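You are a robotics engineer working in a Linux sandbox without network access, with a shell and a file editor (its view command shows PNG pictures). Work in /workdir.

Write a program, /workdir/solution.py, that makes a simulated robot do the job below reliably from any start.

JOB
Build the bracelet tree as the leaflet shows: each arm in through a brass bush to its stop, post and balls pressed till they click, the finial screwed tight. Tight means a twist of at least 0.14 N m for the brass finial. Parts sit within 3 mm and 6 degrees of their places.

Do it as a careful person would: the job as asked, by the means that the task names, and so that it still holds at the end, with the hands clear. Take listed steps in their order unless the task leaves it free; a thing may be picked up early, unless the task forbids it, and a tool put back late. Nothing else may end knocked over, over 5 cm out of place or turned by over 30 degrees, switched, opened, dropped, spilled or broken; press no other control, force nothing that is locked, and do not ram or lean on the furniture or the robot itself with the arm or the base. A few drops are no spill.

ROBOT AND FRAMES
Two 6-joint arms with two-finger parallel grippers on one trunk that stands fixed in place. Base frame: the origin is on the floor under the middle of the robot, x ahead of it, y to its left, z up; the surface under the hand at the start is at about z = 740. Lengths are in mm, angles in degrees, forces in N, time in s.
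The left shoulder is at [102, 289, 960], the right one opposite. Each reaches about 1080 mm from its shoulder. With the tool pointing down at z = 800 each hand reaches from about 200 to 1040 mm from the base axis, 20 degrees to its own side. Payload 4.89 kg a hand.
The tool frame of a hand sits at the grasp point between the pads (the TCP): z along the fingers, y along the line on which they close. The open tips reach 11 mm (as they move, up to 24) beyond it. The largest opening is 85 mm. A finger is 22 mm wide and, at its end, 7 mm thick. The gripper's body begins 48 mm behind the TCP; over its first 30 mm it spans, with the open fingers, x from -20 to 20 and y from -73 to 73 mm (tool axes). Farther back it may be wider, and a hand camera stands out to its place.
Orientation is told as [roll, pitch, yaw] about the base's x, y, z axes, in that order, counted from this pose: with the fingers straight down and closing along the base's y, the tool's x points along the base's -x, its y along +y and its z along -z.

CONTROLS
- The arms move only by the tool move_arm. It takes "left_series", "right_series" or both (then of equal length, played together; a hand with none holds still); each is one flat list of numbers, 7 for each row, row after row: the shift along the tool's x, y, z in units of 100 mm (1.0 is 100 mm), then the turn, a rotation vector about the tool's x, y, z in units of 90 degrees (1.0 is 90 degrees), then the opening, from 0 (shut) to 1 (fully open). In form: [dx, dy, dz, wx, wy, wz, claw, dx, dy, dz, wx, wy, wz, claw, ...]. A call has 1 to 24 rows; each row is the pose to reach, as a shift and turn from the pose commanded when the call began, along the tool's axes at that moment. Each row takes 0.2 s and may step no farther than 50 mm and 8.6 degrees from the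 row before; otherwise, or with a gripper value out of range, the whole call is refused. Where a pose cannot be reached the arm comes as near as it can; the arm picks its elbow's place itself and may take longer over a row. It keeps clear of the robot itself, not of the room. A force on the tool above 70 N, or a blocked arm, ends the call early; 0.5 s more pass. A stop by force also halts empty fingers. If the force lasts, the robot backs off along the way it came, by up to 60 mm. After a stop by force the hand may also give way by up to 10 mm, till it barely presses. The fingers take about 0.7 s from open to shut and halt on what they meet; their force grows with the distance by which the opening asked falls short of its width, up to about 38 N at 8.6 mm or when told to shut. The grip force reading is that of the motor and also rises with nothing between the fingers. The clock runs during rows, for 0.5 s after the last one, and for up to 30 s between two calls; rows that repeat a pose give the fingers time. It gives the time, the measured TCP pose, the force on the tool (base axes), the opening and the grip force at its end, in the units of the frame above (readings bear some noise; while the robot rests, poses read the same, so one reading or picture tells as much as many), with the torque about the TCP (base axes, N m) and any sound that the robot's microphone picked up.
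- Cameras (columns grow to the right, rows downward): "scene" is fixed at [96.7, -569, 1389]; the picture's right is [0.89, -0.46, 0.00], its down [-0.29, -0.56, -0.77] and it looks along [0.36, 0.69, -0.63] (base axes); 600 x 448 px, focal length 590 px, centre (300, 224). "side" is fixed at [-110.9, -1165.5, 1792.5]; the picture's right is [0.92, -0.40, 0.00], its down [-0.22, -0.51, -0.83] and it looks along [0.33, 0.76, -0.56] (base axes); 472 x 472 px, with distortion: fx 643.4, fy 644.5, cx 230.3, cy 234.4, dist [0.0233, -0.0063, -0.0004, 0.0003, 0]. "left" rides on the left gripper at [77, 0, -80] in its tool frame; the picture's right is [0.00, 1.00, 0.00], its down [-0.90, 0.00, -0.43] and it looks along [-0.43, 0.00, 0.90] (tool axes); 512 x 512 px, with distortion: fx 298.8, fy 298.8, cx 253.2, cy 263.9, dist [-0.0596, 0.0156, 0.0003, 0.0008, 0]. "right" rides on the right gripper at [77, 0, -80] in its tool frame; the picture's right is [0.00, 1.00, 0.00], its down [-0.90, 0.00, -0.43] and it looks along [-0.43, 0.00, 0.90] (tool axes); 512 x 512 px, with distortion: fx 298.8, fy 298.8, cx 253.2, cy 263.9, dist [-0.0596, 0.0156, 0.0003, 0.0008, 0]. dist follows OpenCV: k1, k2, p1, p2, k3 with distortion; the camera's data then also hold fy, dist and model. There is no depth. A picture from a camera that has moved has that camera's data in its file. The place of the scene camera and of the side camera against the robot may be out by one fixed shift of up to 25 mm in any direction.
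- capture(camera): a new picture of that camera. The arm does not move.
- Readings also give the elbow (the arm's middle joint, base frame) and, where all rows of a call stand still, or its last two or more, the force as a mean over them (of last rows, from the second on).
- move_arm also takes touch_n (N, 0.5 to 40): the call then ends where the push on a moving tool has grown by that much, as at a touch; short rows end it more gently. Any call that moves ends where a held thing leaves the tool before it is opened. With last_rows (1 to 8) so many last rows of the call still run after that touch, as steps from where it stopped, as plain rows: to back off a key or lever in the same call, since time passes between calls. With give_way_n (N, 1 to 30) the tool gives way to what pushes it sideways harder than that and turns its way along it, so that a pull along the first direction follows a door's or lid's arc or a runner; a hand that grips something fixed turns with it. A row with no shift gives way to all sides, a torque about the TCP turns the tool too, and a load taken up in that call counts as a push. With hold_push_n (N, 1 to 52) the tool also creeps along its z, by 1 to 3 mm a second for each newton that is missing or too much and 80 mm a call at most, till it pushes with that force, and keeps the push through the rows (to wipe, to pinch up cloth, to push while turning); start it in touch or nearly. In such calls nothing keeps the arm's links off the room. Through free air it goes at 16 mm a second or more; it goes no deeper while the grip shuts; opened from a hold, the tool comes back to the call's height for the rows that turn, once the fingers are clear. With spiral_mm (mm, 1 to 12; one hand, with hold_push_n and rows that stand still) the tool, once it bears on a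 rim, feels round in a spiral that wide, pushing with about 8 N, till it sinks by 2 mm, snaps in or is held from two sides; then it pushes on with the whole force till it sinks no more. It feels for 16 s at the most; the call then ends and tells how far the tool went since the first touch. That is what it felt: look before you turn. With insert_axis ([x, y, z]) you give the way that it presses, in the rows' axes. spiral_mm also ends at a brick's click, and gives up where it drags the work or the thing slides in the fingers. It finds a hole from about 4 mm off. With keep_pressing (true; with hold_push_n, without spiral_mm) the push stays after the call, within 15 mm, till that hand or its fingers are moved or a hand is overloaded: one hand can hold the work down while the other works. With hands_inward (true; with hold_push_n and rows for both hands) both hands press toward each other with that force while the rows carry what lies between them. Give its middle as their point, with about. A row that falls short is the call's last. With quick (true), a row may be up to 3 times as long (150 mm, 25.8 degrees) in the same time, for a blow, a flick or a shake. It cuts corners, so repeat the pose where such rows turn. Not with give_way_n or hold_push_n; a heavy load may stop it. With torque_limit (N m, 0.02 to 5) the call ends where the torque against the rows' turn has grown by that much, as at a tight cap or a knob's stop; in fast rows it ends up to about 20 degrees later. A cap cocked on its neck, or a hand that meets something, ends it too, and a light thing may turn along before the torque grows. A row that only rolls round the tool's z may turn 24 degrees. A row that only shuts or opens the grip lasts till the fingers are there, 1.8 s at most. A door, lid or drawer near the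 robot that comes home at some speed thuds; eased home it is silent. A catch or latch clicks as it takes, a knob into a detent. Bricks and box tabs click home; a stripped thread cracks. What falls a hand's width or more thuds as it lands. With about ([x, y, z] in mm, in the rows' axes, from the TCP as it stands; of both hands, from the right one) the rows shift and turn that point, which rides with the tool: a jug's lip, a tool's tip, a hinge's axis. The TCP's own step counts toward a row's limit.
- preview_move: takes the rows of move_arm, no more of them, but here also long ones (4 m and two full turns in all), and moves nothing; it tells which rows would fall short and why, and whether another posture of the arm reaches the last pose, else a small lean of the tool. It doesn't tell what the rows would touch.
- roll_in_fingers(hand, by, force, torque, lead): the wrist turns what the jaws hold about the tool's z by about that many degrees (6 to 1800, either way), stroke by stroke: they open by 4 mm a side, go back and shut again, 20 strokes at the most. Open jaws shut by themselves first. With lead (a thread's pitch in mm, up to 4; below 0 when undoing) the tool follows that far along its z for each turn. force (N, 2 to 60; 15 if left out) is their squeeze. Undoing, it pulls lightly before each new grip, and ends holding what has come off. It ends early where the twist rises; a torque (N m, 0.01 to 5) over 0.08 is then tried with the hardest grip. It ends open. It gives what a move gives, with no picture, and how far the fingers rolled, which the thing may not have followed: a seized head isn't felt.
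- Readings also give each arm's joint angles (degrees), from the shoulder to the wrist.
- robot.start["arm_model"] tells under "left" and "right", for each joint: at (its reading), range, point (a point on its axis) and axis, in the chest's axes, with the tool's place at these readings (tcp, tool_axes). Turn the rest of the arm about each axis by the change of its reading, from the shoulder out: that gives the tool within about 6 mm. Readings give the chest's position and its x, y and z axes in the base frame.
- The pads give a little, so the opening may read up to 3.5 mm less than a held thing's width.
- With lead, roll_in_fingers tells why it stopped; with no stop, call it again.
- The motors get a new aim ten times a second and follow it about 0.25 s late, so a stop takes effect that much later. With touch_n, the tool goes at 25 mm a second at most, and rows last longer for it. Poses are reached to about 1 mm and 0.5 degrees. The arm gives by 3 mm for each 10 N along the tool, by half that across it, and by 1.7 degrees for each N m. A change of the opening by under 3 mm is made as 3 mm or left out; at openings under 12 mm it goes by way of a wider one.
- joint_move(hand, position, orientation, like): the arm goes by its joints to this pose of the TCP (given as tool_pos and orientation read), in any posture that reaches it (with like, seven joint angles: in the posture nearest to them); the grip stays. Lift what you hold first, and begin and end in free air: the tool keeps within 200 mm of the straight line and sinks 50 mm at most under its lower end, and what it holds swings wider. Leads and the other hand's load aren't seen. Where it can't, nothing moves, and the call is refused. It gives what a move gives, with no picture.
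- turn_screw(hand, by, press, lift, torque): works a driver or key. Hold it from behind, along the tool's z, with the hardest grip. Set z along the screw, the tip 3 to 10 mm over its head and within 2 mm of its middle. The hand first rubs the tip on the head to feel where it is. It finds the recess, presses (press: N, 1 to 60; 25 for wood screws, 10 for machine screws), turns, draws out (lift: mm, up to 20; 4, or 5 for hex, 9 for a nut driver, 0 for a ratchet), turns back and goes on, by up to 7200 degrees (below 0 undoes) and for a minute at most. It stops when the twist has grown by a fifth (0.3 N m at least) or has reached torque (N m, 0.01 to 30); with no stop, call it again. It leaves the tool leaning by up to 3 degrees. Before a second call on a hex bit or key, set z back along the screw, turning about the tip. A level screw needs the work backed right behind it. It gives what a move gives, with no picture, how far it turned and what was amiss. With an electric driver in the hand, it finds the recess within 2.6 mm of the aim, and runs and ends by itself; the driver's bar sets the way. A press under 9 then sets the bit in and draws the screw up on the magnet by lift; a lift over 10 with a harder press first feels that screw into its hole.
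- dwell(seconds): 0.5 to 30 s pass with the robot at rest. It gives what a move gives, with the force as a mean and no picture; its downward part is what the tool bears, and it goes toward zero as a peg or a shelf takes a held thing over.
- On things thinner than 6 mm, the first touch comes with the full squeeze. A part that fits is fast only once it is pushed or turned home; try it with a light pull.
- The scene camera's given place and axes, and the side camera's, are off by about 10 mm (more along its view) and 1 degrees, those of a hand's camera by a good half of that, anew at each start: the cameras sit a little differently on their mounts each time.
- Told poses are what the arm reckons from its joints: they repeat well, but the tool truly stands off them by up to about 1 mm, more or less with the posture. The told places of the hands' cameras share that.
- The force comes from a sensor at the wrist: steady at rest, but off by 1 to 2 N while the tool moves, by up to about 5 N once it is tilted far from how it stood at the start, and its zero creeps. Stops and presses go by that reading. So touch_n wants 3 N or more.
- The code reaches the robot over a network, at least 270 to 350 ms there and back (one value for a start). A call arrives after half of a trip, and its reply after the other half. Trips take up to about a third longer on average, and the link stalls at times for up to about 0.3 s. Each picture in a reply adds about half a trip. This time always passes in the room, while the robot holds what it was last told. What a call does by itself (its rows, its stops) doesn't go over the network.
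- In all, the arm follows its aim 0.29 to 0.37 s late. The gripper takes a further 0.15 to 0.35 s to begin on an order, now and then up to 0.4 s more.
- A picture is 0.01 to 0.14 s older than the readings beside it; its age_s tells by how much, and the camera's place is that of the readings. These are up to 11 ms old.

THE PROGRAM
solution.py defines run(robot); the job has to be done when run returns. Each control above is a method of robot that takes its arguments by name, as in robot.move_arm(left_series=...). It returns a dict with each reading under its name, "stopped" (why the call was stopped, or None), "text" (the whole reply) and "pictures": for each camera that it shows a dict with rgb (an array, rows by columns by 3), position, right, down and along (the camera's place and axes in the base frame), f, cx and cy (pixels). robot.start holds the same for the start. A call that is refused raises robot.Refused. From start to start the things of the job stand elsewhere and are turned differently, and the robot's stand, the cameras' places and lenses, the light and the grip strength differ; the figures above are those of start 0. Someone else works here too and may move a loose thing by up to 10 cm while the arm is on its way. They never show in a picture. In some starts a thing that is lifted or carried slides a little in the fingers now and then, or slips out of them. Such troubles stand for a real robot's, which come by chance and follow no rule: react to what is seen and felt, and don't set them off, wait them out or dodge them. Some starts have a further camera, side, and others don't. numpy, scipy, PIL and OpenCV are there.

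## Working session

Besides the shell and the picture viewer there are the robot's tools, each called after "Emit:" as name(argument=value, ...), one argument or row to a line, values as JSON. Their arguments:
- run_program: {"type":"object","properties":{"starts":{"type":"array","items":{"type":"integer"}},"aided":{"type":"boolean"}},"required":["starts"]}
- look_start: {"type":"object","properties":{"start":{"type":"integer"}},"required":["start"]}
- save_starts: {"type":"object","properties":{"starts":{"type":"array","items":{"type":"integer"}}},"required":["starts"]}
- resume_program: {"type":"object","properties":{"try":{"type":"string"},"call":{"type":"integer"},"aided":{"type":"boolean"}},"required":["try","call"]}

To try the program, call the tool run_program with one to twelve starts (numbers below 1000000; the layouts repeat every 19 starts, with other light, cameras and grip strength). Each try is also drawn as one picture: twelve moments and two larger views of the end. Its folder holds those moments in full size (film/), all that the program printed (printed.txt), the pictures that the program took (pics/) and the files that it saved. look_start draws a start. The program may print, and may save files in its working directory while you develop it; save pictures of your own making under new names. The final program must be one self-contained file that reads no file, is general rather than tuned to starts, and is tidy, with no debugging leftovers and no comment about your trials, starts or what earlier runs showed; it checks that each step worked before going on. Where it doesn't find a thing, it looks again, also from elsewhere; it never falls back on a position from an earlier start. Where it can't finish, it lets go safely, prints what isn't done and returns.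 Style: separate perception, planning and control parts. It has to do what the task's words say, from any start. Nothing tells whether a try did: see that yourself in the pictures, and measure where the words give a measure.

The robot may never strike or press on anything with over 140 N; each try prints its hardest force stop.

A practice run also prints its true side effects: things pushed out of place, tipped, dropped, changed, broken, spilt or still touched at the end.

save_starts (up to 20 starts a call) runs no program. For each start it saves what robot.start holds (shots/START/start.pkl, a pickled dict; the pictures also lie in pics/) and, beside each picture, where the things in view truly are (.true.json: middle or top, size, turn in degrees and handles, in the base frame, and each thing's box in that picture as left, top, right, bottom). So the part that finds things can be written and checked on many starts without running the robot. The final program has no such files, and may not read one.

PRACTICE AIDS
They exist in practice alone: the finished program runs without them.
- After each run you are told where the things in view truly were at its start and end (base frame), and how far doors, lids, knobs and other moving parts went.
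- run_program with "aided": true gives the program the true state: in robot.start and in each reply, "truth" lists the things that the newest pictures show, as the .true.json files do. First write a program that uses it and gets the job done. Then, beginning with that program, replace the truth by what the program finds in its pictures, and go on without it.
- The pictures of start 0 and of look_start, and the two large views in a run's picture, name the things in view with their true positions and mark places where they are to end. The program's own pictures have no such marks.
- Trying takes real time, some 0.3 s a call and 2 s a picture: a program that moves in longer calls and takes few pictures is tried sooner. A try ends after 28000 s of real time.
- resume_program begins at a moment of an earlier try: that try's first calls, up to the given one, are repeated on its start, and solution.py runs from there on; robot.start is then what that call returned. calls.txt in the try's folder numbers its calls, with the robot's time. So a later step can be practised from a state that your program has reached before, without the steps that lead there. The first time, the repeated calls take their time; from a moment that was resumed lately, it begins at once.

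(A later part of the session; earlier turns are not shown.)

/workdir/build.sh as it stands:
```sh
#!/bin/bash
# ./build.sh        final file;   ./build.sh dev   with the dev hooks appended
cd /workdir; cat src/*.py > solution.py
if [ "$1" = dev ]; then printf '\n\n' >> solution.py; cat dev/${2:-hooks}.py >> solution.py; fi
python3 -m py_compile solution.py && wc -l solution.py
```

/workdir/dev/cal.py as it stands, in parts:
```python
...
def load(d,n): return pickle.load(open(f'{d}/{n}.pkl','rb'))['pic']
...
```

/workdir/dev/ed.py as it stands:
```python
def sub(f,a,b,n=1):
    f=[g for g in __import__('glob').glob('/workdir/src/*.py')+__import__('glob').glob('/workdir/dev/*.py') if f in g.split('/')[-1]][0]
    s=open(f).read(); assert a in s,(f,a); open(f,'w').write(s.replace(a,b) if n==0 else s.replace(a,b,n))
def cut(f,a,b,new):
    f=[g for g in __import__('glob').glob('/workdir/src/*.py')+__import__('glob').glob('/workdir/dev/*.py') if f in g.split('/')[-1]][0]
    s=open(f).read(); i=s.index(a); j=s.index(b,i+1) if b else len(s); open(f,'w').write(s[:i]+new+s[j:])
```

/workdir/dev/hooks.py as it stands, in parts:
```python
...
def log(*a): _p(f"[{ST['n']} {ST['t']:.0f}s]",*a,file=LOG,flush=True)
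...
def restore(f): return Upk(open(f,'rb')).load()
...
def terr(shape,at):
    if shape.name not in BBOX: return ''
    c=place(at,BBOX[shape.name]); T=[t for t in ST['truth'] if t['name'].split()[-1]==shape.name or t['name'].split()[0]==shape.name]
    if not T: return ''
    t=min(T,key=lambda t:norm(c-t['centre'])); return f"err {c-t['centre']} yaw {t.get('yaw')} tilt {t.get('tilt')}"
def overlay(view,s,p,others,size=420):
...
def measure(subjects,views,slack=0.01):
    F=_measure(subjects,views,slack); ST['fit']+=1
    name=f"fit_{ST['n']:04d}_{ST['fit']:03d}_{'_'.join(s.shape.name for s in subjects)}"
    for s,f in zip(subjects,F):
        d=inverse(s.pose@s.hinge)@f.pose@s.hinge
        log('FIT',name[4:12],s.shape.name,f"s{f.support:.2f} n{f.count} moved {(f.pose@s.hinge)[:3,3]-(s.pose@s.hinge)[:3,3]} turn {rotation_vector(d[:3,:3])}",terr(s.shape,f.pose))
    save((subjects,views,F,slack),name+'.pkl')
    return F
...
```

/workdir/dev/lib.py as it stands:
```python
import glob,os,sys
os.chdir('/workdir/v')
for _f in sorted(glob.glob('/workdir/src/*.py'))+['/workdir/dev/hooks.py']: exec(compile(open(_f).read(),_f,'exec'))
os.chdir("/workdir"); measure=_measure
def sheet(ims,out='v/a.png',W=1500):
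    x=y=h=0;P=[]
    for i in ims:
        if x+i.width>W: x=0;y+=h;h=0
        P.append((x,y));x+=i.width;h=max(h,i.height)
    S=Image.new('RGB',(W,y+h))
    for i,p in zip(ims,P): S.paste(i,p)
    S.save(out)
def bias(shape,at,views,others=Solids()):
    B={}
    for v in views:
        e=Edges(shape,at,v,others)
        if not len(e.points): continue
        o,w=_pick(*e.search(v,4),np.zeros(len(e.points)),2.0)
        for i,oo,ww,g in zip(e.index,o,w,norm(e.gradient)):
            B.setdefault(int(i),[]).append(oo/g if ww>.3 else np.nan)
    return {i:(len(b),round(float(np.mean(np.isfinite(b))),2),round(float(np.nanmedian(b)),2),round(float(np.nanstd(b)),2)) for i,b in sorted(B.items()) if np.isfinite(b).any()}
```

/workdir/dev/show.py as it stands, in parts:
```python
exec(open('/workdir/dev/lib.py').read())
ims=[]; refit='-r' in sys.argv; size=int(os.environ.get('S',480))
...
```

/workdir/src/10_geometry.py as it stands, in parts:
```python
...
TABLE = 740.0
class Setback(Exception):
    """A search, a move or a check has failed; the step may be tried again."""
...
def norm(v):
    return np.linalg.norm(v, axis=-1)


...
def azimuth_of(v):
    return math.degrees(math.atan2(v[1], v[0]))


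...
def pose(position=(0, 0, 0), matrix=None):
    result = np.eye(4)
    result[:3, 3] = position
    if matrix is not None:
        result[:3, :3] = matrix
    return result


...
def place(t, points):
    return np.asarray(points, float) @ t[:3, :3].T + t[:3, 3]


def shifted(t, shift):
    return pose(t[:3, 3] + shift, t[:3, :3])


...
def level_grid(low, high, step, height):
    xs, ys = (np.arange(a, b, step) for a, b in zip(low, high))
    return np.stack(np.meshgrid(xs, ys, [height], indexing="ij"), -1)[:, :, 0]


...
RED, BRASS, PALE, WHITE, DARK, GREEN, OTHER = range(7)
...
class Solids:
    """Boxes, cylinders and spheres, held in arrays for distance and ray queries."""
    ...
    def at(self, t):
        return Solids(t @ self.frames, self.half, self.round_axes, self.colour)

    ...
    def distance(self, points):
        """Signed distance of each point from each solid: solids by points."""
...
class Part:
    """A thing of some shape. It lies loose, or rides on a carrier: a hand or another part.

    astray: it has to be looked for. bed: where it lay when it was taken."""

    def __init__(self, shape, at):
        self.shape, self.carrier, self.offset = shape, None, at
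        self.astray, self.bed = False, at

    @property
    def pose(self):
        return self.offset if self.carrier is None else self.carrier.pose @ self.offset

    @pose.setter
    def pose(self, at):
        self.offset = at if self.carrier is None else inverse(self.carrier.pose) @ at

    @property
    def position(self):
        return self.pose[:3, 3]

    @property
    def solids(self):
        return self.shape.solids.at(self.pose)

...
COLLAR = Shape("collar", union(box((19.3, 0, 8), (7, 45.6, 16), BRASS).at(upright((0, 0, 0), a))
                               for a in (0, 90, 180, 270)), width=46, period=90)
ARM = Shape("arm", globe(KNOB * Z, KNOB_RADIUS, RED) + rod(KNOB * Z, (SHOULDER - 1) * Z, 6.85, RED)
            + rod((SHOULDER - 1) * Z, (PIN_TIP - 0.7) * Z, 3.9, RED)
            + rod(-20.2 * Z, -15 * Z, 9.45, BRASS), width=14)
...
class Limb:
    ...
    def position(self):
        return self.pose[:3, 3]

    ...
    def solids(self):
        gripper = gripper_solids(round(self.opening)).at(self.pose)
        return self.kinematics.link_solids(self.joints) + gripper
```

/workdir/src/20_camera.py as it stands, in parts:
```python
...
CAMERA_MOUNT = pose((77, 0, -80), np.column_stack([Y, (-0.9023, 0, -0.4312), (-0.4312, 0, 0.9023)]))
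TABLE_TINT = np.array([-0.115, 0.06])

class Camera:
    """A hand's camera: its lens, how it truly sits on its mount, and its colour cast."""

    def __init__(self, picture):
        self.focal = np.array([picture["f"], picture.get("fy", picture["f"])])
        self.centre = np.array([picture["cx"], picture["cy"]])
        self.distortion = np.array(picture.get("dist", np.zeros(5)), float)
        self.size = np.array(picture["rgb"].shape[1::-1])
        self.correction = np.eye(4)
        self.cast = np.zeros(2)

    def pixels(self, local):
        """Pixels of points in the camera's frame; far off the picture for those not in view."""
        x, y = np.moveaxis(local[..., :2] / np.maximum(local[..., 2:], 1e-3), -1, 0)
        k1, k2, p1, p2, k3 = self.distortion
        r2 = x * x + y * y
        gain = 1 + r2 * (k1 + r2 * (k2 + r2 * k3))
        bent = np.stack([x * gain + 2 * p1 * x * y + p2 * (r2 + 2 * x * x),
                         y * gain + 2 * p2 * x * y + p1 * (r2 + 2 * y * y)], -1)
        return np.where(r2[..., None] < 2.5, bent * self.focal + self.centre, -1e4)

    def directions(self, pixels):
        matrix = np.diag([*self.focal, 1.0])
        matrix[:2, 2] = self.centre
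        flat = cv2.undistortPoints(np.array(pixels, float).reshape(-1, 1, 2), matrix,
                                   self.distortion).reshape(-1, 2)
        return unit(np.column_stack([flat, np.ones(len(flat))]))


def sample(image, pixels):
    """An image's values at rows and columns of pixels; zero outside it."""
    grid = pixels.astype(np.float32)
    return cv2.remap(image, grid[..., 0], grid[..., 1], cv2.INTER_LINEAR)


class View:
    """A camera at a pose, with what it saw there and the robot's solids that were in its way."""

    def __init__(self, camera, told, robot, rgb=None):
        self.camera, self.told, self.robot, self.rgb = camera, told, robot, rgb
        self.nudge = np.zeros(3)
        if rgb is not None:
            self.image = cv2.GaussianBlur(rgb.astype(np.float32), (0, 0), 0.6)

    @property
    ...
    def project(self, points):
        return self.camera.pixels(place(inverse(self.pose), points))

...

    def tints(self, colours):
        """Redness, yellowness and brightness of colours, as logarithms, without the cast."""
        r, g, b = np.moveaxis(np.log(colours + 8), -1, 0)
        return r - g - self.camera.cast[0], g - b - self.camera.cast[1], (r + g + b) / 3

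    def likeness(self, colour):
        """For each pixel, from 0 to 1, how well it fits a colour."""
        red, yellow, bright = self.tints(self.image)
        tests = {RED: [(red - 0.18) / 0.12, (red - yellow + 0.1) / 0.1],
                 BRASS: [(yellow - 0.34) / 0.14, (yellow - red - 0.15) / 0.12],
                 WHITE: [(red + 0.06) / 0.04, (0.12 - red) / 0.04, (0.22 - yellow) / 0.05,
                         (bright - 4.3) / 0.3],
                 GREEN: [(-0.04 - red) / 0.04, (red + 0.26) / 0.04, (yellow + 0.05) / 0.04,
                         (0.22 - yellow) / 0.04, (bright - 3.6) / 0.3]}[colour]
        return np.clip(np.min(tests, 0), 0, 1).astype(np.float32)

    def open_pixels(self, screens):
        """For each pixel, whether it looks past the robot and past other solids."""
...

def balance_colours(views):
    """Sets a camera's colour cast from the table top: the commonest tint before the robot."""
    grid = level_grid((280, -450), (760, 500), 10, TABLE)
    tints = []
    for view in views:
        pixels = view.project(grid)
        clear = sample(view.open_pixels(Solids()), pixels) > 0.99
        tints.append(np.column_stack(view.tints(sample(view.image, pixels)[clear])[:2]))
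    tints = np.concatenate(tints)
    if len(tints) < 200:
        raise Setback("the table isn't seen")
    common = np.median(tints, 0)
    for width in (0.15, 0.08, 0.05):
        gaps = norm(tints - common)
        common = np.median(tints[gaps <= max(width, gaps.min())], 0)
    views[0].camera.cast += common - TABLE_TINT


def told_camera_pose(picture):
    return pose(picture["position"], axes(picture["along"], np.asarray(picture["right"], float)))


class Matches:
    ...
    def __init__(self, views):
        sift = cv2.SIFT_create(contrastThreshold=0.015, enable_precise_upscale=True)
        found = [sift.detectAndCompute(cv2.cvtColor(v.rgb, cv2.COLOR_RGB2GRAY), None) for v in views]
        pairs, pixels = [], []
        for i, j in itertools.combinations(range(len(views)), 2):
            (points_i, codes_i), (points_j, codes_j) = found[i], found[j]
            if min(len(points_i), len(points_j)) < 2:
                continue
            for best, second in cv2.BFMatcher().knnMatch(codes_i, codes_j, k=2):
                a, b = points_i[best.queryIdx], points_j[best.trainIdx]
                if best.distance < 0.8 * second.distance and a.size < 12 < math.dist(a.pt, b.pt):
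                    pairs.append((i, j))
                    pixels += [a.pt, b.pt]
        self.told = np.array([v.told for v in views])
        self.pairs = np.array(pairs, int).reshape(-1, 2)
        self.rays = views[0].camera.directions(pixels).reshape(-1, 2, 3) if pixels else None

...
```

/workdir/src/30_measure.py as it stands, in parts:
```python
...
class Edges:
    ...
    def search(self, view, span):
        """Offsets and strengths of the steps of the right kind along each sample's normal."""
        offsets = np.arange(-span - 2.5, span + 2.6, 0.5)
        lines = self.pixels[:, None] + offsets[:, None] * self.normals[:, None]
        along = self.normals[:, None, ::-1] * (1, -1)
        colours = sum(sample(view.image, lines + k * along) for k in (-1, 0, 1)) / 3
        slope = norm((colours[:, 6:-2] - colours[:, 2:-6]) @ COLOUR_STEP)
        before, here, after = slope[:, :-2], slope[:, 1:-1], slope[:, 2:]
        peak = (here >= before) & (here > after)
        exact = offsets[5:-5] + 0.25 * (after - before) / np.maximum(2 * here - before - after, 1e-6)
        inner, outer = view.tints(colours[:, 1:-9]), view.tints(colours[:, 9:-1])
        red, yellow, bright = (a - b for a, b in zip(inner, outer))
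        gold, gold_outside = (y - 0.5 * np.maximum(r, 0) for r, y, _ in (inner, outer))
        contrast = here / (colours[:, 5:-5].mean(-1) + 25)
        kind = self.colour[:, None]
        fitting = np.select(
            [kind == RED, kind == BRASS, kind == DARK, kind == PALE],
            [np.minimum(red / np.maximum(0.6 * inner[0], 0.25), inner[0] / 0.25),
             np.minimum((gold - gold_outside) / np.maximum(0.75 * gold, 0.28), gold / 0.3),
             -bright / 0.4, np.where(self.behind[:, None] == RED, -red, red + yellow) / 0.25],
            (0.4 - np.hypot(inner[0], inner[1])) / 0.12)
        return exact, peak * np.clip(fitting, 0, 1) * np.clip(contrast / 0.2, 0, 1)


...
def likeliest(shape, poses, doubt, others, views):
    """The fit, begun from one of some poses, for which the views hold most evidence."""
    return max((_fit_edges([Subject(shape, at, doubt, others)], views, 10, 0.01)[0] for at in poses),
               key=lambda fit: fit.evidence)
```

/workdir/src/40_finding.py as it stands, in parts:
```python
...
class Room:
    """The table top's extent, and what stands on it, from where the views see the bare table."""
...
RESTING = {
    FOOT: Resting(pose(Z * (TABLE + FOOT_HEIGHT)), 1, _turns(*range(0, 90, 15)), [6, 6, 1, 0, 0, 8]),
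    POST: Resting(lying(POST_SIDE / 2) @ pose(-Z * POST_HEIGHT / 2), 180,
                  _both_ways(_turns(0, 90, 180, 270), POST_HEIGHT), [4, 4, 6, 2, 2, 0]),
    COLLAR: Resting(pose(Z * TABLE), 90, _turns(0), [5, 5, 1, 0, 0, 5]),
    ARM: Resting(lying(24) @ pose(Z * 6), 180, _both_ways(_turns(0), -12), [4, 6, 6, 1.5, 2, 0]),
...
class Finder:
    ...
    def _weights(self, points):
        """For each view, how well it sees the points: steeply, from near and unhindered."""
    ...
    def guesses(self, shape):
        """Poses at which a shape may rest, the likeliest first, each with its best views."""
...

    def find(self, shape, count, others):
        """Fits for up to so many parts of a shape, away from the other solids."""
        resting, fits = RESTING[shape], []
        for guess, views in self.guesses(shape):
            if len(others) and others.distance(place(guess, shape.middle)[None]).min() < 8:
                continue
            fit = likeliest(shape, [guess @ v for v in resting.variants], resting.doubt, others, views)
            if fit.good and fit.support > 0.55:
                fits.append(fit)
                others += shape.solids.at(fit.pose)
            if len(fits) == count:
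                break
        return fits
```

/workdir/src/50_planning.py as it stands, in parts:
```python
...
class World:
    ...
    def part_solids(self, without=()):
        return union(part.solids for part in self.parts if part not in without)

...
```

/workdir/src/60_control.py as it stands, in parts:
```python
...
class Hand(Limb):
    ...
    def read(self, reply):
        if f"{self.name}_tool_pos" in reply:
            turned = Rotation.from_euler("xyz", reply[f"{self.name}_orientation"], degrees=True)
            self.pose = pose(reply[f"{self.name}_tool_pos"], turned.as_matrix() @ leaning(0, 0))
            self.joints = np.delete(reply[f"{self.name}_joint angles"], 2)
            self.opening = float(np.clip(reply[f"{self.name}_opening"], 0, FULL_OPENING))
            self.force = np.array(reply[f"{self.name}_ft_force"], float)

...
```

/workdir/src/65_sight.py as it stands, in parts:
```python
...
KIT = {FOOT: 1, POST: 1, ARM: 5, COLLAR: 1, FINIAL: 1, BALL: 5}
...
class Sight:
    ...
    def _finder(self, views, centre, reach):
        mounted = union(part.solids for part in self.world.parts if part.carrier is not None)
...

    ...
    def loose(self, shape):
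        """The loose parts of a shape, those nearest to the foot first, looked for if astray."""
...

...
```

```bash
cd /workdir && cat > /tmp/e.py <<'EOF'
exec(open('/workdir/dev/ed.py').read())
cut('20_','def balance_colours','def told_camera_pose','''def balance_colours(views):
    """Sets a camera's colour gains from the table top: the commonest colour before the robot."""
    grid = level_grid((280, -450), (760, 500), 10, TABLE)
    colours = []
    for view in views:
        pixels = view.project(grid)
        colours.append(sample(view.image, pixels)[sample(view.open_pixels(Solids()), pixels) > 0.99])
    colours = np.concatenate(colours)
    if len(colours) < 200:
        raise Setback("the table isn't seen")
    hues, common = np.column_stack(tints(colours)[:2]), np.ones(len(colours), bool)
    for width in (0.15, 0.08, 0.05):
        gaps = norm(hues - np.median(hues[common], 0))
        common = gaps <= max(width, gaps.min())
    brightness = colours[common].sum(1, keepdims=True) + 1
    table = np.median(colours[common] / brightness, 0) * np.median(brightness)
    views[0].camera.gains *= TABLE_COLOUR / np.maximum(table, 1)


''')
sub('20_','TABLE_TINT = np.array([-0.115, 0.06])','TABLE_COLOUR = np.array([119, 134.5, 126])')
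sub('20_','''    """A hand's camera: its lens, how it truly sits on its mount, and its colour cast."""''','''    """A hand's camera: its lens, how it truly sits on its mount, and the gains that undo its
    colour cast."""''')
sub('20_','self.cast = np.zeros(2)','self.gains = np.ones(3, np.float32)')
cut('20_','    def tints(self','    def likeness','')
sub('20_','class View:','''def tints(colours):
    """Redness, yellowness and brightness of colours, as logarithms."""
    r, g, b = np.moveaxis(np.log(colours + 8), -1, 0)
    return r - g, g - b, (r + g + b) / 3


class View:''')
sub('20_','''        if rgb is not None:
            self.image = cv2.GaussianBlur(rgb.astype(np.float32), (0, 0), 0.6)
''','''
    @property
    def image(self):
        return cv2.GaussianBlur(self.rgb * self.camera.gains, (0, 0), 0.6)
''')
sub('20_','self.tints(self.image)','tints(self.image)')
sub('20_','''        found = [sift.detectAndCompute(cv2.cvtColor(v.rgb, cv2.COLOR_RGB2GRAY), None) for v in views]
''','''        greys = [np.minimum((v.rgb * v.camera.gains).mean(2), 255).astype(np.uint8) for v in views]
        found = [sift.detectAndCompute(grey, None) for grey in greys]
''')
sub('30_','''        colours = sum(sample(view.image, lines + k * along) for k in (-1, 0, 1)) / 3
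''','''        image = view.image
        colours = sum(sample(image, lines + k * along) for k in (-1, 0, 1)) / 3
''')
sub('30_','view.tints(colours[:, 1:-9]), view.tints(colours[:, 9:-1])','tints(colours[:, 1:-9]), tints(colours[:, 9:-1])')
EOF
python3 /tmp/e.py; grep -n "cast\|\.tints" src/*.py dev/*.py
cat > /tmp/t.py <<'EOF'
exec(open('/workdir/dev/lib.py').read())
import json
for r in sys.argv[1:]:
    f=sorted(glob.glob(r+'/ck_02*')+glob.glob(r+'/fail_01*')); a,k,n=restore(f[-1]); t=time.time()
    for views in a.sight.far_views:
        views[0].camera.gains=np.ones(3,np.float32); balance_colours(views)
    S=a.sight; S.room=Room(S.room.views); finder=S._finder(S.room.views,S.centre,680) if not setattr(a.world,'parts',[]) else 0
    out=[]
    for shape,count in KIT.items():
        fits=finder.find(shape,count,a.world.part_solids()); a.world.parts+=[Part(shape,f.pose) for f in fits]
        out.append(f"{shape.name}:"+",".join(f"{f.support:.2f}" for f in fits))
    print(r[5:],S.room.low.round(),S.room.high.round(),*out,round(time.time()-t))
EOF
python3 /tmp/t.py runs/021_start5 runs/021_start10 runs/021_start8 runs/021_start2 runs/021_start13
```

```text
src/10_geometry.py:384:        shoulder = np.broadcast_to(self.base, out.shape)
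src/20_camera.py:12:    colour cast."""
dev/t3.py:16:                if ok.any(): S.setdefault(n,[]).append(np.median(np.stack(v.tints(v.sample(px[ok][None])[0]),1),0))
dev/t4.py:7:    room=Room(V); print(d,room.low,room.high,[D['views'][h][0].camera.cast for h in HANDS],round(time.time()-t,1))
021_start5 [  180. -1100.] [995. 745.] foot:0.99 post:0.90 arm:0.94,0.94,0.96,0.97,0.59 collar:0.86 finial:0.76 ball:0.72,0.66,0.59,0.62,0.71 13
021_start10 [  185. -1100.] [1290.  750.] foot:1.00 post:0.86 arm:0.94,0.95,0.95,0.95,0.96 collar:0.73 finial:0.84 ball:0.82,0.99,0.79,0.68,0.69 13
021_start8 [  180. -1100.] [900. 595.] foot:0.99 post:0.87 arm:0.81,0.88,0.84,0.86,0.89 collar:0.62 finial:0.82 ball:0.99,0.91,0.84,0.86,0.72 11
021_start2 [  180. -1086.] [900. 645.] foot:1.00 post:0.89 arm:0.96,0.94,0.95,0.94,0.96 collar:0.70 finial:0.74 ball:1.00,0.88,0.95,0.85,0.97 11
021_start13 [  180. -1090.] [895. 645.] foot:1.00 post:0.84 arm:0.85,0.89,0.86,0.86,0.91 collar:0.75 finial:0.82 ball:0.99,0.90,0.97,0.91,0.90 11
```

```bash
cd /workdir && cat > /tmp/e.py <<'EOF'
exec(open('/workdir/dev/ed.py').read())
sub('20_','''        return cv2.GaussianBlur(self.rgb * self.camera.gains, (0, 0), 0.6)
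''','''        gains = self.camera.gains
        return cv2.GaussianBlur(np.minimum(self.rgb * gains, 255 * gains.min()), (0, 0), 0.6)
''')
EOF
python3 /tmp/e.py
cat >> /tmp/t.py <<'EOF'
    st=int(r.split('start')[1]); T={}
    for j in glob.glob(f'shots/{st}/pics/*.true.json'):
        d=json.load(open(j)); d=d['things'] if isinstance(d,dict) else d
        for t in d: T[t['name']]=t
    ST['truth']=list(T.values())
    for p in a.world.parts:
        e=terr(p.shape,p.pose)
        if e and norm(np.array(e[5:e.index(']')].split(),float))>3: print('    ',p.shape.name,e)
EOF
cp /tmp/t.py dev/refind.py; python3 /tmp/t.py runs/021_start5 runs/021_start10 runs/021_start8 runs/021_start2 runs/021_start13 runs/021_start6 runs/021_start3
```

```text
021_start5 [  180. -1100.] [995. 745.] foot:0.99 post:0.90 arm:0.94,0.94,0.96,0.97,0.59 collar:0.86 finial:0.76 ball:0.72,0.66,0.59,0.62,0.71 13
     arm err [14.52 40.52  0.8 ] yaw -109.0 tilt 90
     arm err [-6.38  1.02 13.77] yaw -109.0 tilt 0
     arm err [ 7.17 40.6  13.96] yaw -109.0 tilt 0
     arm err [-175.73 -854.64  -16.07] yaw -109.0 tilt 90
     ball err [-138.49  -32.82   -0.8 ] yaw -102.0 tilt 0
     ball err [-62.59  12.88  -0.67] yaw -102.0 tilt 0
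     ball err [-126.25   25.93   -0.57] yaw -102.0 tilt 0
     ball err [-74.86 -46.03  -0.77] yaw -102.0 tilt 0
021_start10 [  185. -1100.] [900. 750.] foot:1.00 post:0.86 arm:0.94,0.95,0.94,0.94,0.95 collar:0.73 finial:0.84 ball:0.81,0.80,0.99,0.72,0.68 11
     arm err [-5.88 -0.43 13.64] yaw -88.0 tilt 0
     arm err [ -4.64 -41.1   13.41] yaw -88.0 tilt 0
     arm err [-8.39 83.25 13.79] yaw -88.0 tilt 0
     arm err [-7.12 41.41 13.74] yaw -88.0 tilt 0
     ball err [-60.51 -63.94  -0.84] yaw -86.0 tilt 0
     ball err [-64.    -3.85  -0.26] yaw -86.0 tilt 0
     ball err [-128.86   -7.96   -0.02] yaw -86.0 tilt 0
     ball err [-125.03  -67.62   -0.36] yaw -86.0 tilt 0
021_start8 [  180. -1100.] [900. 595.] foot:0.99 post:0.87 arm:0.81,0.88,0.84,0.86,0.89 collar:0.64 finial:0.82 ball:0.99,0.91,0.84,0.86,0.72 11
     arm err [-14.36  83.    12.09] yaw -84.0 tilt 0
     arm err [-10.4   41.14  12.16] yaw -84.0 tilt 0
     arm err [-4.24 42.48 -0.28] yaw -84.0 tilt 90
     arm err [-6.3  -0.98 12.83] yaw -84.0 tilt 0
     ball err [-60.18 -25.95  -1.49] yaw -68.0 tilt 0
     ball err [-37.57 -81.54  -1.33] yaw -68.0 tilt 0
     ball err [-120.52  -50.2    -1.01] yaw -68.0 tilt 0
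     ball err [ -97.84 -105.79   -0.78] yaw -68.0 tilt 0
021_start2 [  180. -1086.] [900. 645.] foot:1.00 post:0.89 arm:0.96,0.94,0.95,0.94,0.96 collar:0.69 finial:0.74 ball:1.00,0.88,0.95,0.85,0.97 12
     arm err [-74.3  150.83   0.28] yaw -64.0 tilt 90
     arm err [-55.97 113.32  -0.07] yaw -64.0 tilt 90
     arm err [-37.72  75.53  -0.19] yaw -64.0 tilt 90
     arm err [-19.66  39.08  -0.64] yaw -64.0 tilt 90
     ball err [-62.97  18.73  -0.92] yaw -107.0 tilt 0
     ball err [-142.68  -20.01   -0.74] yaw -107.0 tilt 0
     ball err [-80.34 -38.79  -1.17] yaw -107.0 tilt 0
     ball err [-125.07   37.4    -0.37] yaw -107.0 tilt 0
021_start13 [  180. -1090.] [895. 645.] foot:1.00 post:0.84 arm:0.85,0.89,0.86,0.86,0.91 collar:0.74 finial:0.82 ball:0.99,0.90,0.97,0.91,0.90 11
     arm err [ 11.18 125.31  -1.04] yaw -95.0 tilt 90
     arm err [ 3.93 42.76 -1.42] yaw -95.0 tilt 90
     arm err [ 7.49 83.37 -1.13] yaw -95.0 tilt 90
     arm err [ 15.03 167.27  -1.81] yaw -95.0 tilt 90
     ball err [-129.77   -8.66   -0.4 ] yaw -86.0 tilt 0
     ball err [-125.89  -68.68   -0.36] yaw -86.0 tilt 0
     ball err [-64.32  -4.66  -0.29] yaw -86.0 tilt 0
     ball err [-60.84 -64.5   -0.36] yaw -86.0 tilt 0
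021_start6 [  185. -1095.] [900. 695.] foot:0.98 post:0.91 arm:0.91,0.95,0.92,0.97,0.96 collar:0.66 finial:0.73 ball:0.95,0.98,0.78,0.95,0.81 11
     arm err [-5.   -3.23 13.25] yaw -68.0 tilt 0
     arm err [-15.2   39.83   0.44] yaw -68.0 tilt 90
     arm err [-36.1   74.85  13.27] yaw -68.0 tilt 0
     arm err [-20.54  35.82  13.13] yaw -68.0 tilt 0
     ball err [-62.44  15.17   0.06] yaw -104.0 tilt 0
     ball err [-125.8    30.17   -0.79] yaw -104.0 tilt 0
     ball err [-76.63 -43.03  -0.46] yaw -104.0 tilt 0
     ball err [-140.01  -27.73    0.52] yaw -104.0 tilt 0
021_start3 [  180. -1090.] [900. 650.] foot:1.00 post:0.85 arm:0.87,0.84,0.84,0.91,0.89 collar:0.67 finial:0.94 ball:0.82,0.68,0.76,0.72,0.77 11
     arm err [-11.46  82.23  13.13] yaw -87.0 tilt 0
     arm err [-6.84 -1.55 12.75] yaw -87.0 tilt 0
     arm err [-9.21 40.42 13.05] yaw -87.0 tilt 0
     arm err [-2.61 42.82  2.83] yaw -87.0 tilt 90
     ball err [-63.54  -9.28  -0.05] yaw -81.0 tilt 0
     ball err [-54.81 -68.88  -0.09] yaw -81.0 tilt 0
     ball err [-119.21  -78.61   -0.45] yaw -81.0 tilt 0
     ball err [-128.22  -19.41   -0.5 ] yaw -81.0 tilt 0
```

```bash
cd /workdir && cat > /tmp/t.py <<'EOF'
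exec(open('/workdir/dev/lib.py').read())
r='runs/021_start5'
f=sorted(glob.glob(r+'/ck_02*')+glob.glob(r+'/fail_01*')); a,k,n=restore(f[-1]); t=time.time()
for views in a.sight.far_views:
    views[0].camera.gains=np.ones(3,np.float32); balance_colours(views)
S=a.sight; S.room=Room(S.room.views); a.world.parts=[]; finder=S._finder(S.room.views,S.centre,680)
print(S.centre)
others=Solids(); ims=[]
for guess,views in itertools.islice(finder.guesses(ARM),9):
    R=RESTING[ARM]; fit=likeliest(ARM,[guess@v for v in R.variants],R.doubt,others,views)
    print(guess[:3,3],azimuth_of(guess[:3,2]),fit.pose[:3,3],fit.support,fit.count)
    ims.append(overlay(views[0],ARM,fit.pose,others,360))
    if fit.support>.55: others+=ARM.solids.at(fit.pose)
sheet(ims)
EOF
python3 /tmp/t.py
```

```text
[337.14 193.99 770.44]
[344.36 381.04 764.  ] 160.0 [359.14 375.81 766.18] 0.9400544959128065 734
[359.36 421.04 764.  ] 160.0 [373.01 416.65 765.8 ] 0.9427312775330396 681
[366.86 461.04 764.  ] 160.0 [386.11 455.14 765.77] 0.9605442176870749 735
[379.36 501.04 764.  ] 160.0 [399.66 494.72 765.97] 0.9664082687338501 774
[ 185.   -472.51  764.  ] 89.99999999999999 [ 177.26 -470.84  748.86] 0.5888077858880778 411
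[391.86 541.04 764.  ] 160.0 [413.18 534.24 766.16] 0.967459324155194 799
[185.   399.99 764.  ] 89.99999999999999 [180.21 401.38 757.19] 0.4635514018691589 535
[ 185.   -370.01  764.  ] 89.99999999999999 [ 174.35 -381.28  742.08] 0.6178343949044586 471
[182.5  172.49 764.  ] 89.99999999999999 [182.05 177.32 763.88] 0.43270868824531517 587
```

View /workdir/v/a.png

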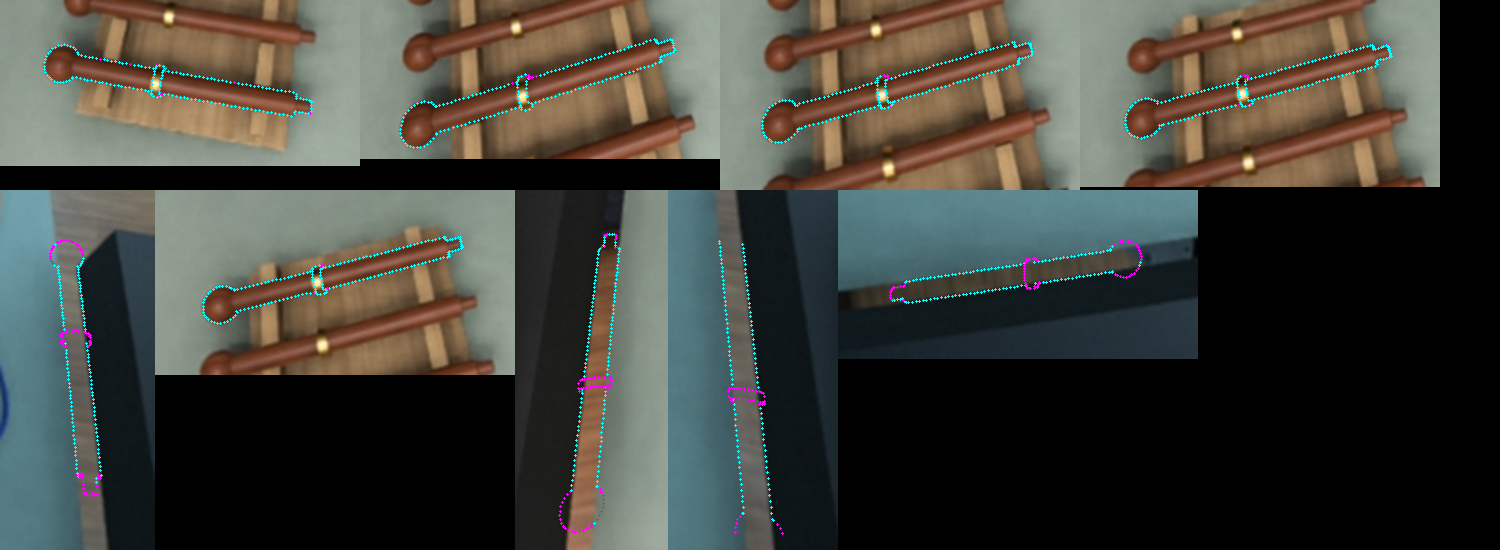

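```bash
cd /workdir && cat > /tmp/e.py <<'EOF'
exec(open('/workdir/dev/ed.py').read())
cut('40_','    def find(self',None,'''    def find(self, shape, count, others):
        """The best fits for up to so many parts of a shape, away from the other solids."""
        resting, fits = RESTING[shape], []
        for guess, views in itertools.islice(self.guesses(shape), count + 25):
            middle = place(guess, shape.middle)
            if middle[0] < self.low[0] + 30 or len(others) and others.distance(middle[None]).min() < 8:
                continue
            fit = likeliest(shape, [guess @ v for v in resting.variants], resting.doubt, others, views)
            if fit.good and fit.support > 0.55:
                fits.append(fit)
                others += shape.solids.at(fit.pose)
            if sum(fit.support > 0.75 for fit in fits) == count or len(fits) == count + 2:
                break
        return sorted(fits, key=lambda fit: -fit.support)[:count]
''')
EOF
python3 /tmp/e.py; python3 - <<'EOF'
s=open('/workdir/dev/refind.py').read(); i=s.index("    st=int(")
open('/workdir/dev/refind.py','w').write(s[:i]+"    c=S.centre; print('      far',[round(float(norm((p.position-c)[:2]))) for p in a.world.parts])\n")
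EOF
python3 dev/refind.py runs/021_start{5,10,8,2,13,6} > /tmp/a.txt & python3 dev/refind.py runs/021_start{3,4,11,12,14} ; wait; cat /tmp/a.txt
```

```text
021_start3 [  180. -1090.] [900. 650.] foot:1.00 post:0.85 arm:0.91,0.89,0.87,0.84,0.84 collar:0.67 finial:0.94 ball:0.82,0.77,0.76,0.72,0.68 14
      far [0, 283, 194, 151, 318, 234, 276, 151, 338, 284, 365, 369, 408, 320]
021_start4 [  230. -1100.] [945. 600.] foot:0.96 post:0.93 arm:0.97,0.92,0.92,0.88,0.87 collar:0.72 finial:0.84 ball:0.95,0.93,0.90,0.80,0.71 14
      far [0, 273, 171, 208, 247, 286, 327, 265, 356, 331, 300, 371, 382, 417]
021_start11 [  180. -1085.] [895. 650.] foot:1.00 post:0.90 arm:0.95,0.95,0.95,0.94,0.93 collar: finial:0.82 ball:0.99,0.93,0.88,0.76,0.75 13
      far [0, 276, 320, 362, 279, 403, 236, 410, 352, 338, 397, 395, 334]
021_start12 [  230. -1090.] [945. 550.] foot:1.00 post:0.92 arm:0.92,0.88,0.86,0.83,0.82 collar:0.67 finial:0.76 ball:0.92,0.91,0.91,0.67,0.63 14
      far [0, 302, 188, 231, 271, 313, 355, 145, 398, 330, 338, 328, 390, 388]
021_start14 [  180. -1090.] [895. 645.] foot:1.00 post:0.90 arm:0.93,0.92,0.90,0.88,0.86 collar:0.78 finial:0.65 ball:0.95,0.86,0.83,0.81,0.81 14
      far [0, 267, 322, 157, 199, 239, 280, 171, 344, 284, 342, 282, 295, 353]
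021_start5 [  180. -1100.] [995. 745.] foot:0.99 post:0.90 arm:0.97,0.97,0.96,0.94,0.94 collar:0.86 finial:0.76 ball:0.72,0.71,0.66,0.62,0.59 14
      far [0, 149, 349, 307, 266, 226, 183, 382, 454, 397, 436, 428, 368, 377]
021_start10 [  185. -1100.] [900. 750.] foot:1.00 post:0.86 arm:0.95,0.95,0.94,0.94,0.94 collar:0.73 finial:0.84 ball:0.99,0.81,0.80,0.72,0.68 13
      far [0, 364, 207, 316, 355, 278, 243, 255, 455, 396, 471, 415, 443, 496]
021_start8 [  180. -1100.] [900. 595.] foot:0.99 post:0.87 arm:0.89,0.88,0.86,0.84,0.81 collar:0.64 finial:0.82 ball:0.99,0.91,0.86,0.84,0.72 13
      far [0, 228, 234, 157, 196, 274, 315, 382, 322, 262, 277, 306, 334, 358]
021_start2 [  180. -1086.] [900. 645.] foot:1.00 post:0.89 arm:0.96,0.96,0.95,0.94,0.94 collar:0.69 finial:0.74 ball:1.00,0.97,0.95,0.88,0.85 14
      far [0, 277, 359, 234, 275, 317, 191, 170, 366, 286, 312, 343, 332, 272]
021_start13 [  180. -1090.] [895. 645.] foot:1.00 post:0.84 arm:0.91,0.89,0.86,0.86,0.85 collar:0.74 finial:0.82 ball:0.99,0.97,0.91,0.90,0.90 13
      far [0, 314, 361, 196, 238, 278, 320, 187, 361, 324, 305, 365, 300, 380]
021_start6 [  185. -1095.] [900. 695.] foot:0.98 post:0.91 arm:0.97,0.96,0.95,0.92,0.91 collar:0.66 finial:0.73 ball:0.98,0.95,0.95,0.81,0.78 11
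      far [1, 267, 397, 356, 316, 277, 237, 254, 379, 309, 369, 320, 370, 311]
```

```bash
cd /workdir && cat > /tmp/t.py <<'EOF'
exec(open('/workdir/dev/lib.py').read())
r='runs/021_start11'
f=sorted(glob.glob(r+'/ck_02*')+glob.glob(r+'/fail_01*')); a,k,n=restore(f[-1]); t=time.time()
print([p.position for p in a.world.loose(COLLAR)])
for views in a.sight.far_views:
    views[0].camera.gains=np.ones(3,np.float32); balance_colours(views)
S=a.sight; S.room=Room(S.room.views); a.world.parts=[]; finder=S._finder(S.room.views,S.centre,680)
others=Solids(); ims=[]
for guess,views in itertools.islice(finder.guesses(COLLAR),3):
    R=RESTING[COLLAR]; fit=likeliest(COLLAR,[guess@v for v in R.variants],R.doubt,others,views)
    print(guess[:3,3],azimuth_of(guess[:3,0]),fit.pose[:3,3],fit.support,fit.count)
    ims+=[overlay(v,COLLAR,fit.pose,others,300) for v in views]
sheet(ims[:5])
EOF
python3 /tmp/t.py
```

```text
[array([295.43, -47.82, 739.64])]Traceback (most recent call last):
    fh = fp.fileno()
         ^^^^^^^^^
AttributeError: '_idat' object has no attribute 'fileno'

During handling of the above exception, another exception occurred:

Traceback (most recent call last):
  File "/tmp/t.py", line 13, in <module>
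    sheet(ims[:5])
    ~~~~~^^^^^^^^^
  File "<string>", line 12, in sheet
ValueError: cannot write empty image
```

View /workdir/v/a.png

```bash
cd /workdir && cat > /tmp/t.py <<'EOF'
exec(open('/workdir/dev/lib.py').read())
ims=[]
for r in ['runs/021_start11','runs/021_start8','runs/021_start3']:
    f=sorted(glob.glob(r+'/ck_02*')+glob.glob(r+'/fail_01*')); a,k,n=restore(f[-1]); t=time.time()
    c=a.world.loose(COLLAR)[0]
    for views in a.sight.far_views:
        views[0].camera.gains=np.ones(3,np.float32); balance_colours(views)
    S=a.sight; finder=S._finder(S.room.views,S.centre,680)
    w=finder._weights(c.position[None,None])[:,0,0]; print(np.sort(w)[::-1][:4])
    for i in np.argsort(-w)[:2]:
        v=S.room.views[i]; p=v.project(c.position).astype(int); sl=np.s_[p[1]-35:p[1]+35,p[0]-35:p[0]+35]
        ims+=[Image.fromarray(v.image[sl].astype(np.uint8)).resize((350,350),Image.BICUBIC),Image.fromarray((v.likeness(BRASS)[sl]*255).astype(np.uint8)).resize((350,350))]
sheet(ims,W=1400)
EOF
python3 /tmp/t.py
```

```text
[0.6  0.59 0.19 0.09]
[0.69 0.55 0.07 0.06]
[0.67 0.67 0.15 0.13]
```

View /workdir/v/a.png

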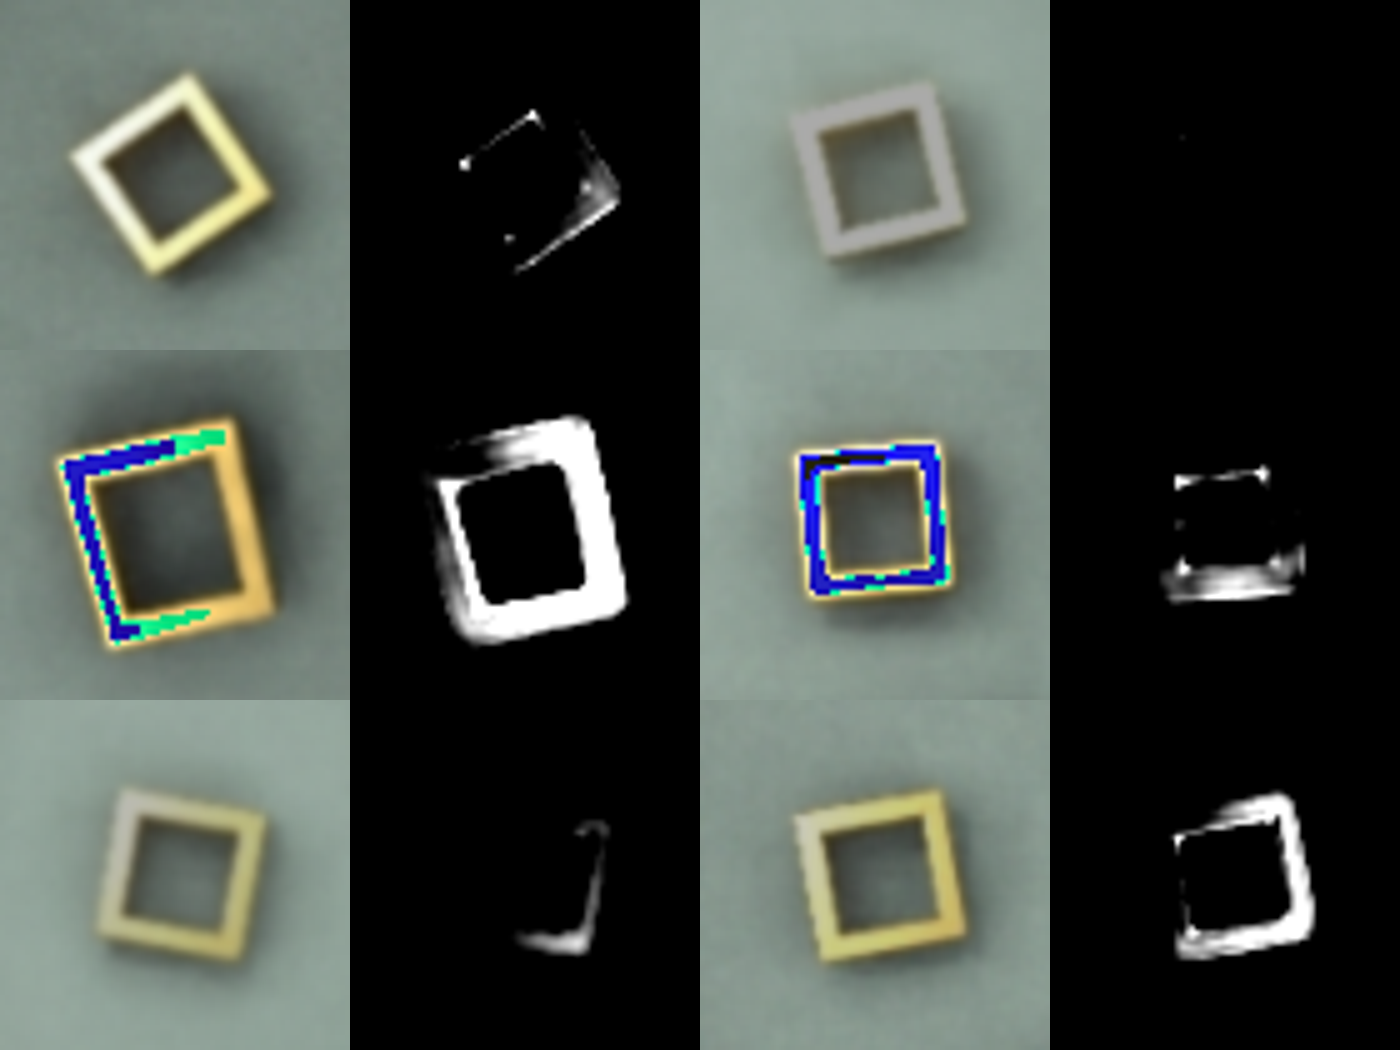

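```bash
cd /workdir && cat > /tmp/e.py <<'EOF'
exec(open('/workdir/dev/ed.py').read())
sub('20_','''    @property
    def pose(self):
        return shifted(self.told''','''    @property
    def glare(self):
        """For each pixel, from 0 to 1, how near it is to being burnt out."""
        return np.clip((self.rgb[..., :2].max(2).astype(np.float32) - 230) / 18, 0, 1)

    @property
    def pose(self):
        return shifted(self.told''')
sub('20_','''        return np.clip(np.min(tests, 0), 0, 1).astype(np.float32)
''','''        floor = self.glare if colour == BRASS else 0
        return np.clip(np.min(tests, 0), floor, 1).astype(np.float32)
''')
sub('30_','''        contrast = here /''','''        glare = sample(view.glare, lines)
        brass = np.minimum((gold - gold_outside) / np.maximum(0.75 * gold, 0.28), gold / 0.3)
        contrast = here /''')
sub('30_','''             np.minimum((gold - gold_outside) / np.maximum(0.75 * gold, 0.28), gold / 0.3),
''','''             np.maximum(brass, (glare[:, 1:-9] - glare[:, 9:-1]) * (gold_outside < 0.3)),
''')
EOF
python3 /tmp/e.py
sed -i '/far/{/print/d}' dev/refind.py
python3 dev/refind.py runs/021_start{5,10,8,2,13,6} > /tmp/a.txt & python3 dev/refind.py runs/021_start{3,4,11,12,14} ; wait; cat /tmp/a.txt
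```

```text
021_start3 [  180. -1090.] [900. 650.] foot:1.00 post:0.89 arm:0.92,0.89,0.87,0.84,0.84 collar:0.94 finial:0.95 ball:0.82,0.77,0.76,0.72,0.68 17
021_start4 [  230. -1100.] [945. 600.] foot:0.96 post:0.93 arm:0.97,0.92,0.92,0.88,0.87 collar:0.92 finial:0.84 ball:0.95,0.93,0.90,0.80,0.71 17
021_start11 [  180. -1085.] [895. 650.] foot:1.00 post:0.89 arm:0.95,0.95,0.95,0.94,0.93 collar:0.83 finial:0.82 ball:0.99,0.93,0.88,0.76,0.75 16
021_start12 [  230. -1090.] [945. 550.] foot:1.00 post:0.92 arm:0.92,0.88,0.86,0.84,0.82 collar:0.91 finial:0.76 ball:0.92,0.91,0.91,0.67,0.63 16
021_start14 [  180. -1090.] [895. 645.] foot:1.00 post:0.90 arm:0.93,0.93,0.90,0.88,0.86 collar:0.86 finial:0.65 ball:0.95,0.86,0.83,0.81,0.81 16
021_start5 [  180. -1100.] [995. 745.] foot:0.99 post:0.93 arm:0.97,0.97,0.96,0.95,0.94 collar:0.86 finial:0.78 ball:0.72,0.71,0.66,0.62,0.59 19
021_start10 [  185. -1100.] [900. 750.] foot:1.00 post:0.95 arm:0.96,0.96,0.95,0.95,0.95 collar:0.93 finial:0.84 ball:0.99,0.81,0.80,0.72,0.68 15
021_start8 [  180. -1100.] [900. 595.] foot:0.99 post:0.87 arm:0.89,0.88,0.86,0.84,0.81 collar:0.76 finial:0.82 ball:0.99,0.91,0.86,0.84,0.72 17
021_start2 [  180. -1086.] [900. 645.] foot:1.00 post:0.89 arm:0.96,0.96,0.95,0.95,0.94 collar:0.80 finial:0.74 ball:1.00,0.97,0.95,0.88,0.85 16
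021_start13 [  180. -1090.] [895. 645.] foot:1.00 post:0.84 arm:0.92,0.89,0.87,0.86,0.85 collar:0.84 finial:0.82 ball:0.99,0.97,0.91,0.90,0.90 15
021_start6 [  185. -1095.] [900. 695.] foot:0.98 post:0.91 arm:0.97,0.96,0.95,0.92,0.91 collar:0.78 finial:0.73 ball:0.98,0.95,0.95,0.81,0.78 14
```

```bash
cd /workdir && cat > /tmp/e.py <<'EOF'
exec(open('/workdir/dev/ed.py').read())
sub('20_','''    @property
    def image(self):''','''    @functools.cached_property
    def image(self):''')
sub('20_','''    @property
    def glare(self):''','''    @functools.cached_property
    def glare(self):''')
sub('20_','''        colours.append(sample(view.image, pixels)[sample(view.open_pixels(Solids()), pixels) > 0.99])
    colours = np.concatenate(colours)
''','''        colours.append(sample(view.rgb, pixels)[sample(view.open_pixels(Solids()), pixels) > 0.99])
    colours = np.concatenate(colours).astype(np.float32)
''')
sub('20_','views[0].camera.gains *= TABLE_COLOUR / np.maximum(table, 1)','views[0].camera.gains[:] = TABLE_COLOUR / np.maximum(table, 1)')
sub('30_','''        image = view.image
        colours = sum(sample(image, lines''','''        colours = sum(sample(view.image, lines''')
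EOF
python3 /tmp/e.py; rm -f stop.txt resume.txt; ./build.sh dev; sed -i 's/views\[0\].camera.gains=np.ones(3,np.float32); balance_colours(views)/views[0].camera.gains=np.ones(3,np.float32); balance_colours(views); [v.__dict__.pop("image",0) for v in a.sight.room.views]/' dev/refind.py; python3 dev/refind.py runs/021_start5; du -sh runs; df -h /workdir | tail -1
```

```text
2548 solution.py
021_start5 [  180. -1100.] [995. 745.] foot:0.99 post:0.94 arm:0.97,0.97,0.96,0.95,0.94 collar:0.86 finial:0.78 ball:0.72,0.71,0.66,0.62,0.59 12
11G	runs
/dev/vda        252G   13G   70G  15% /
```

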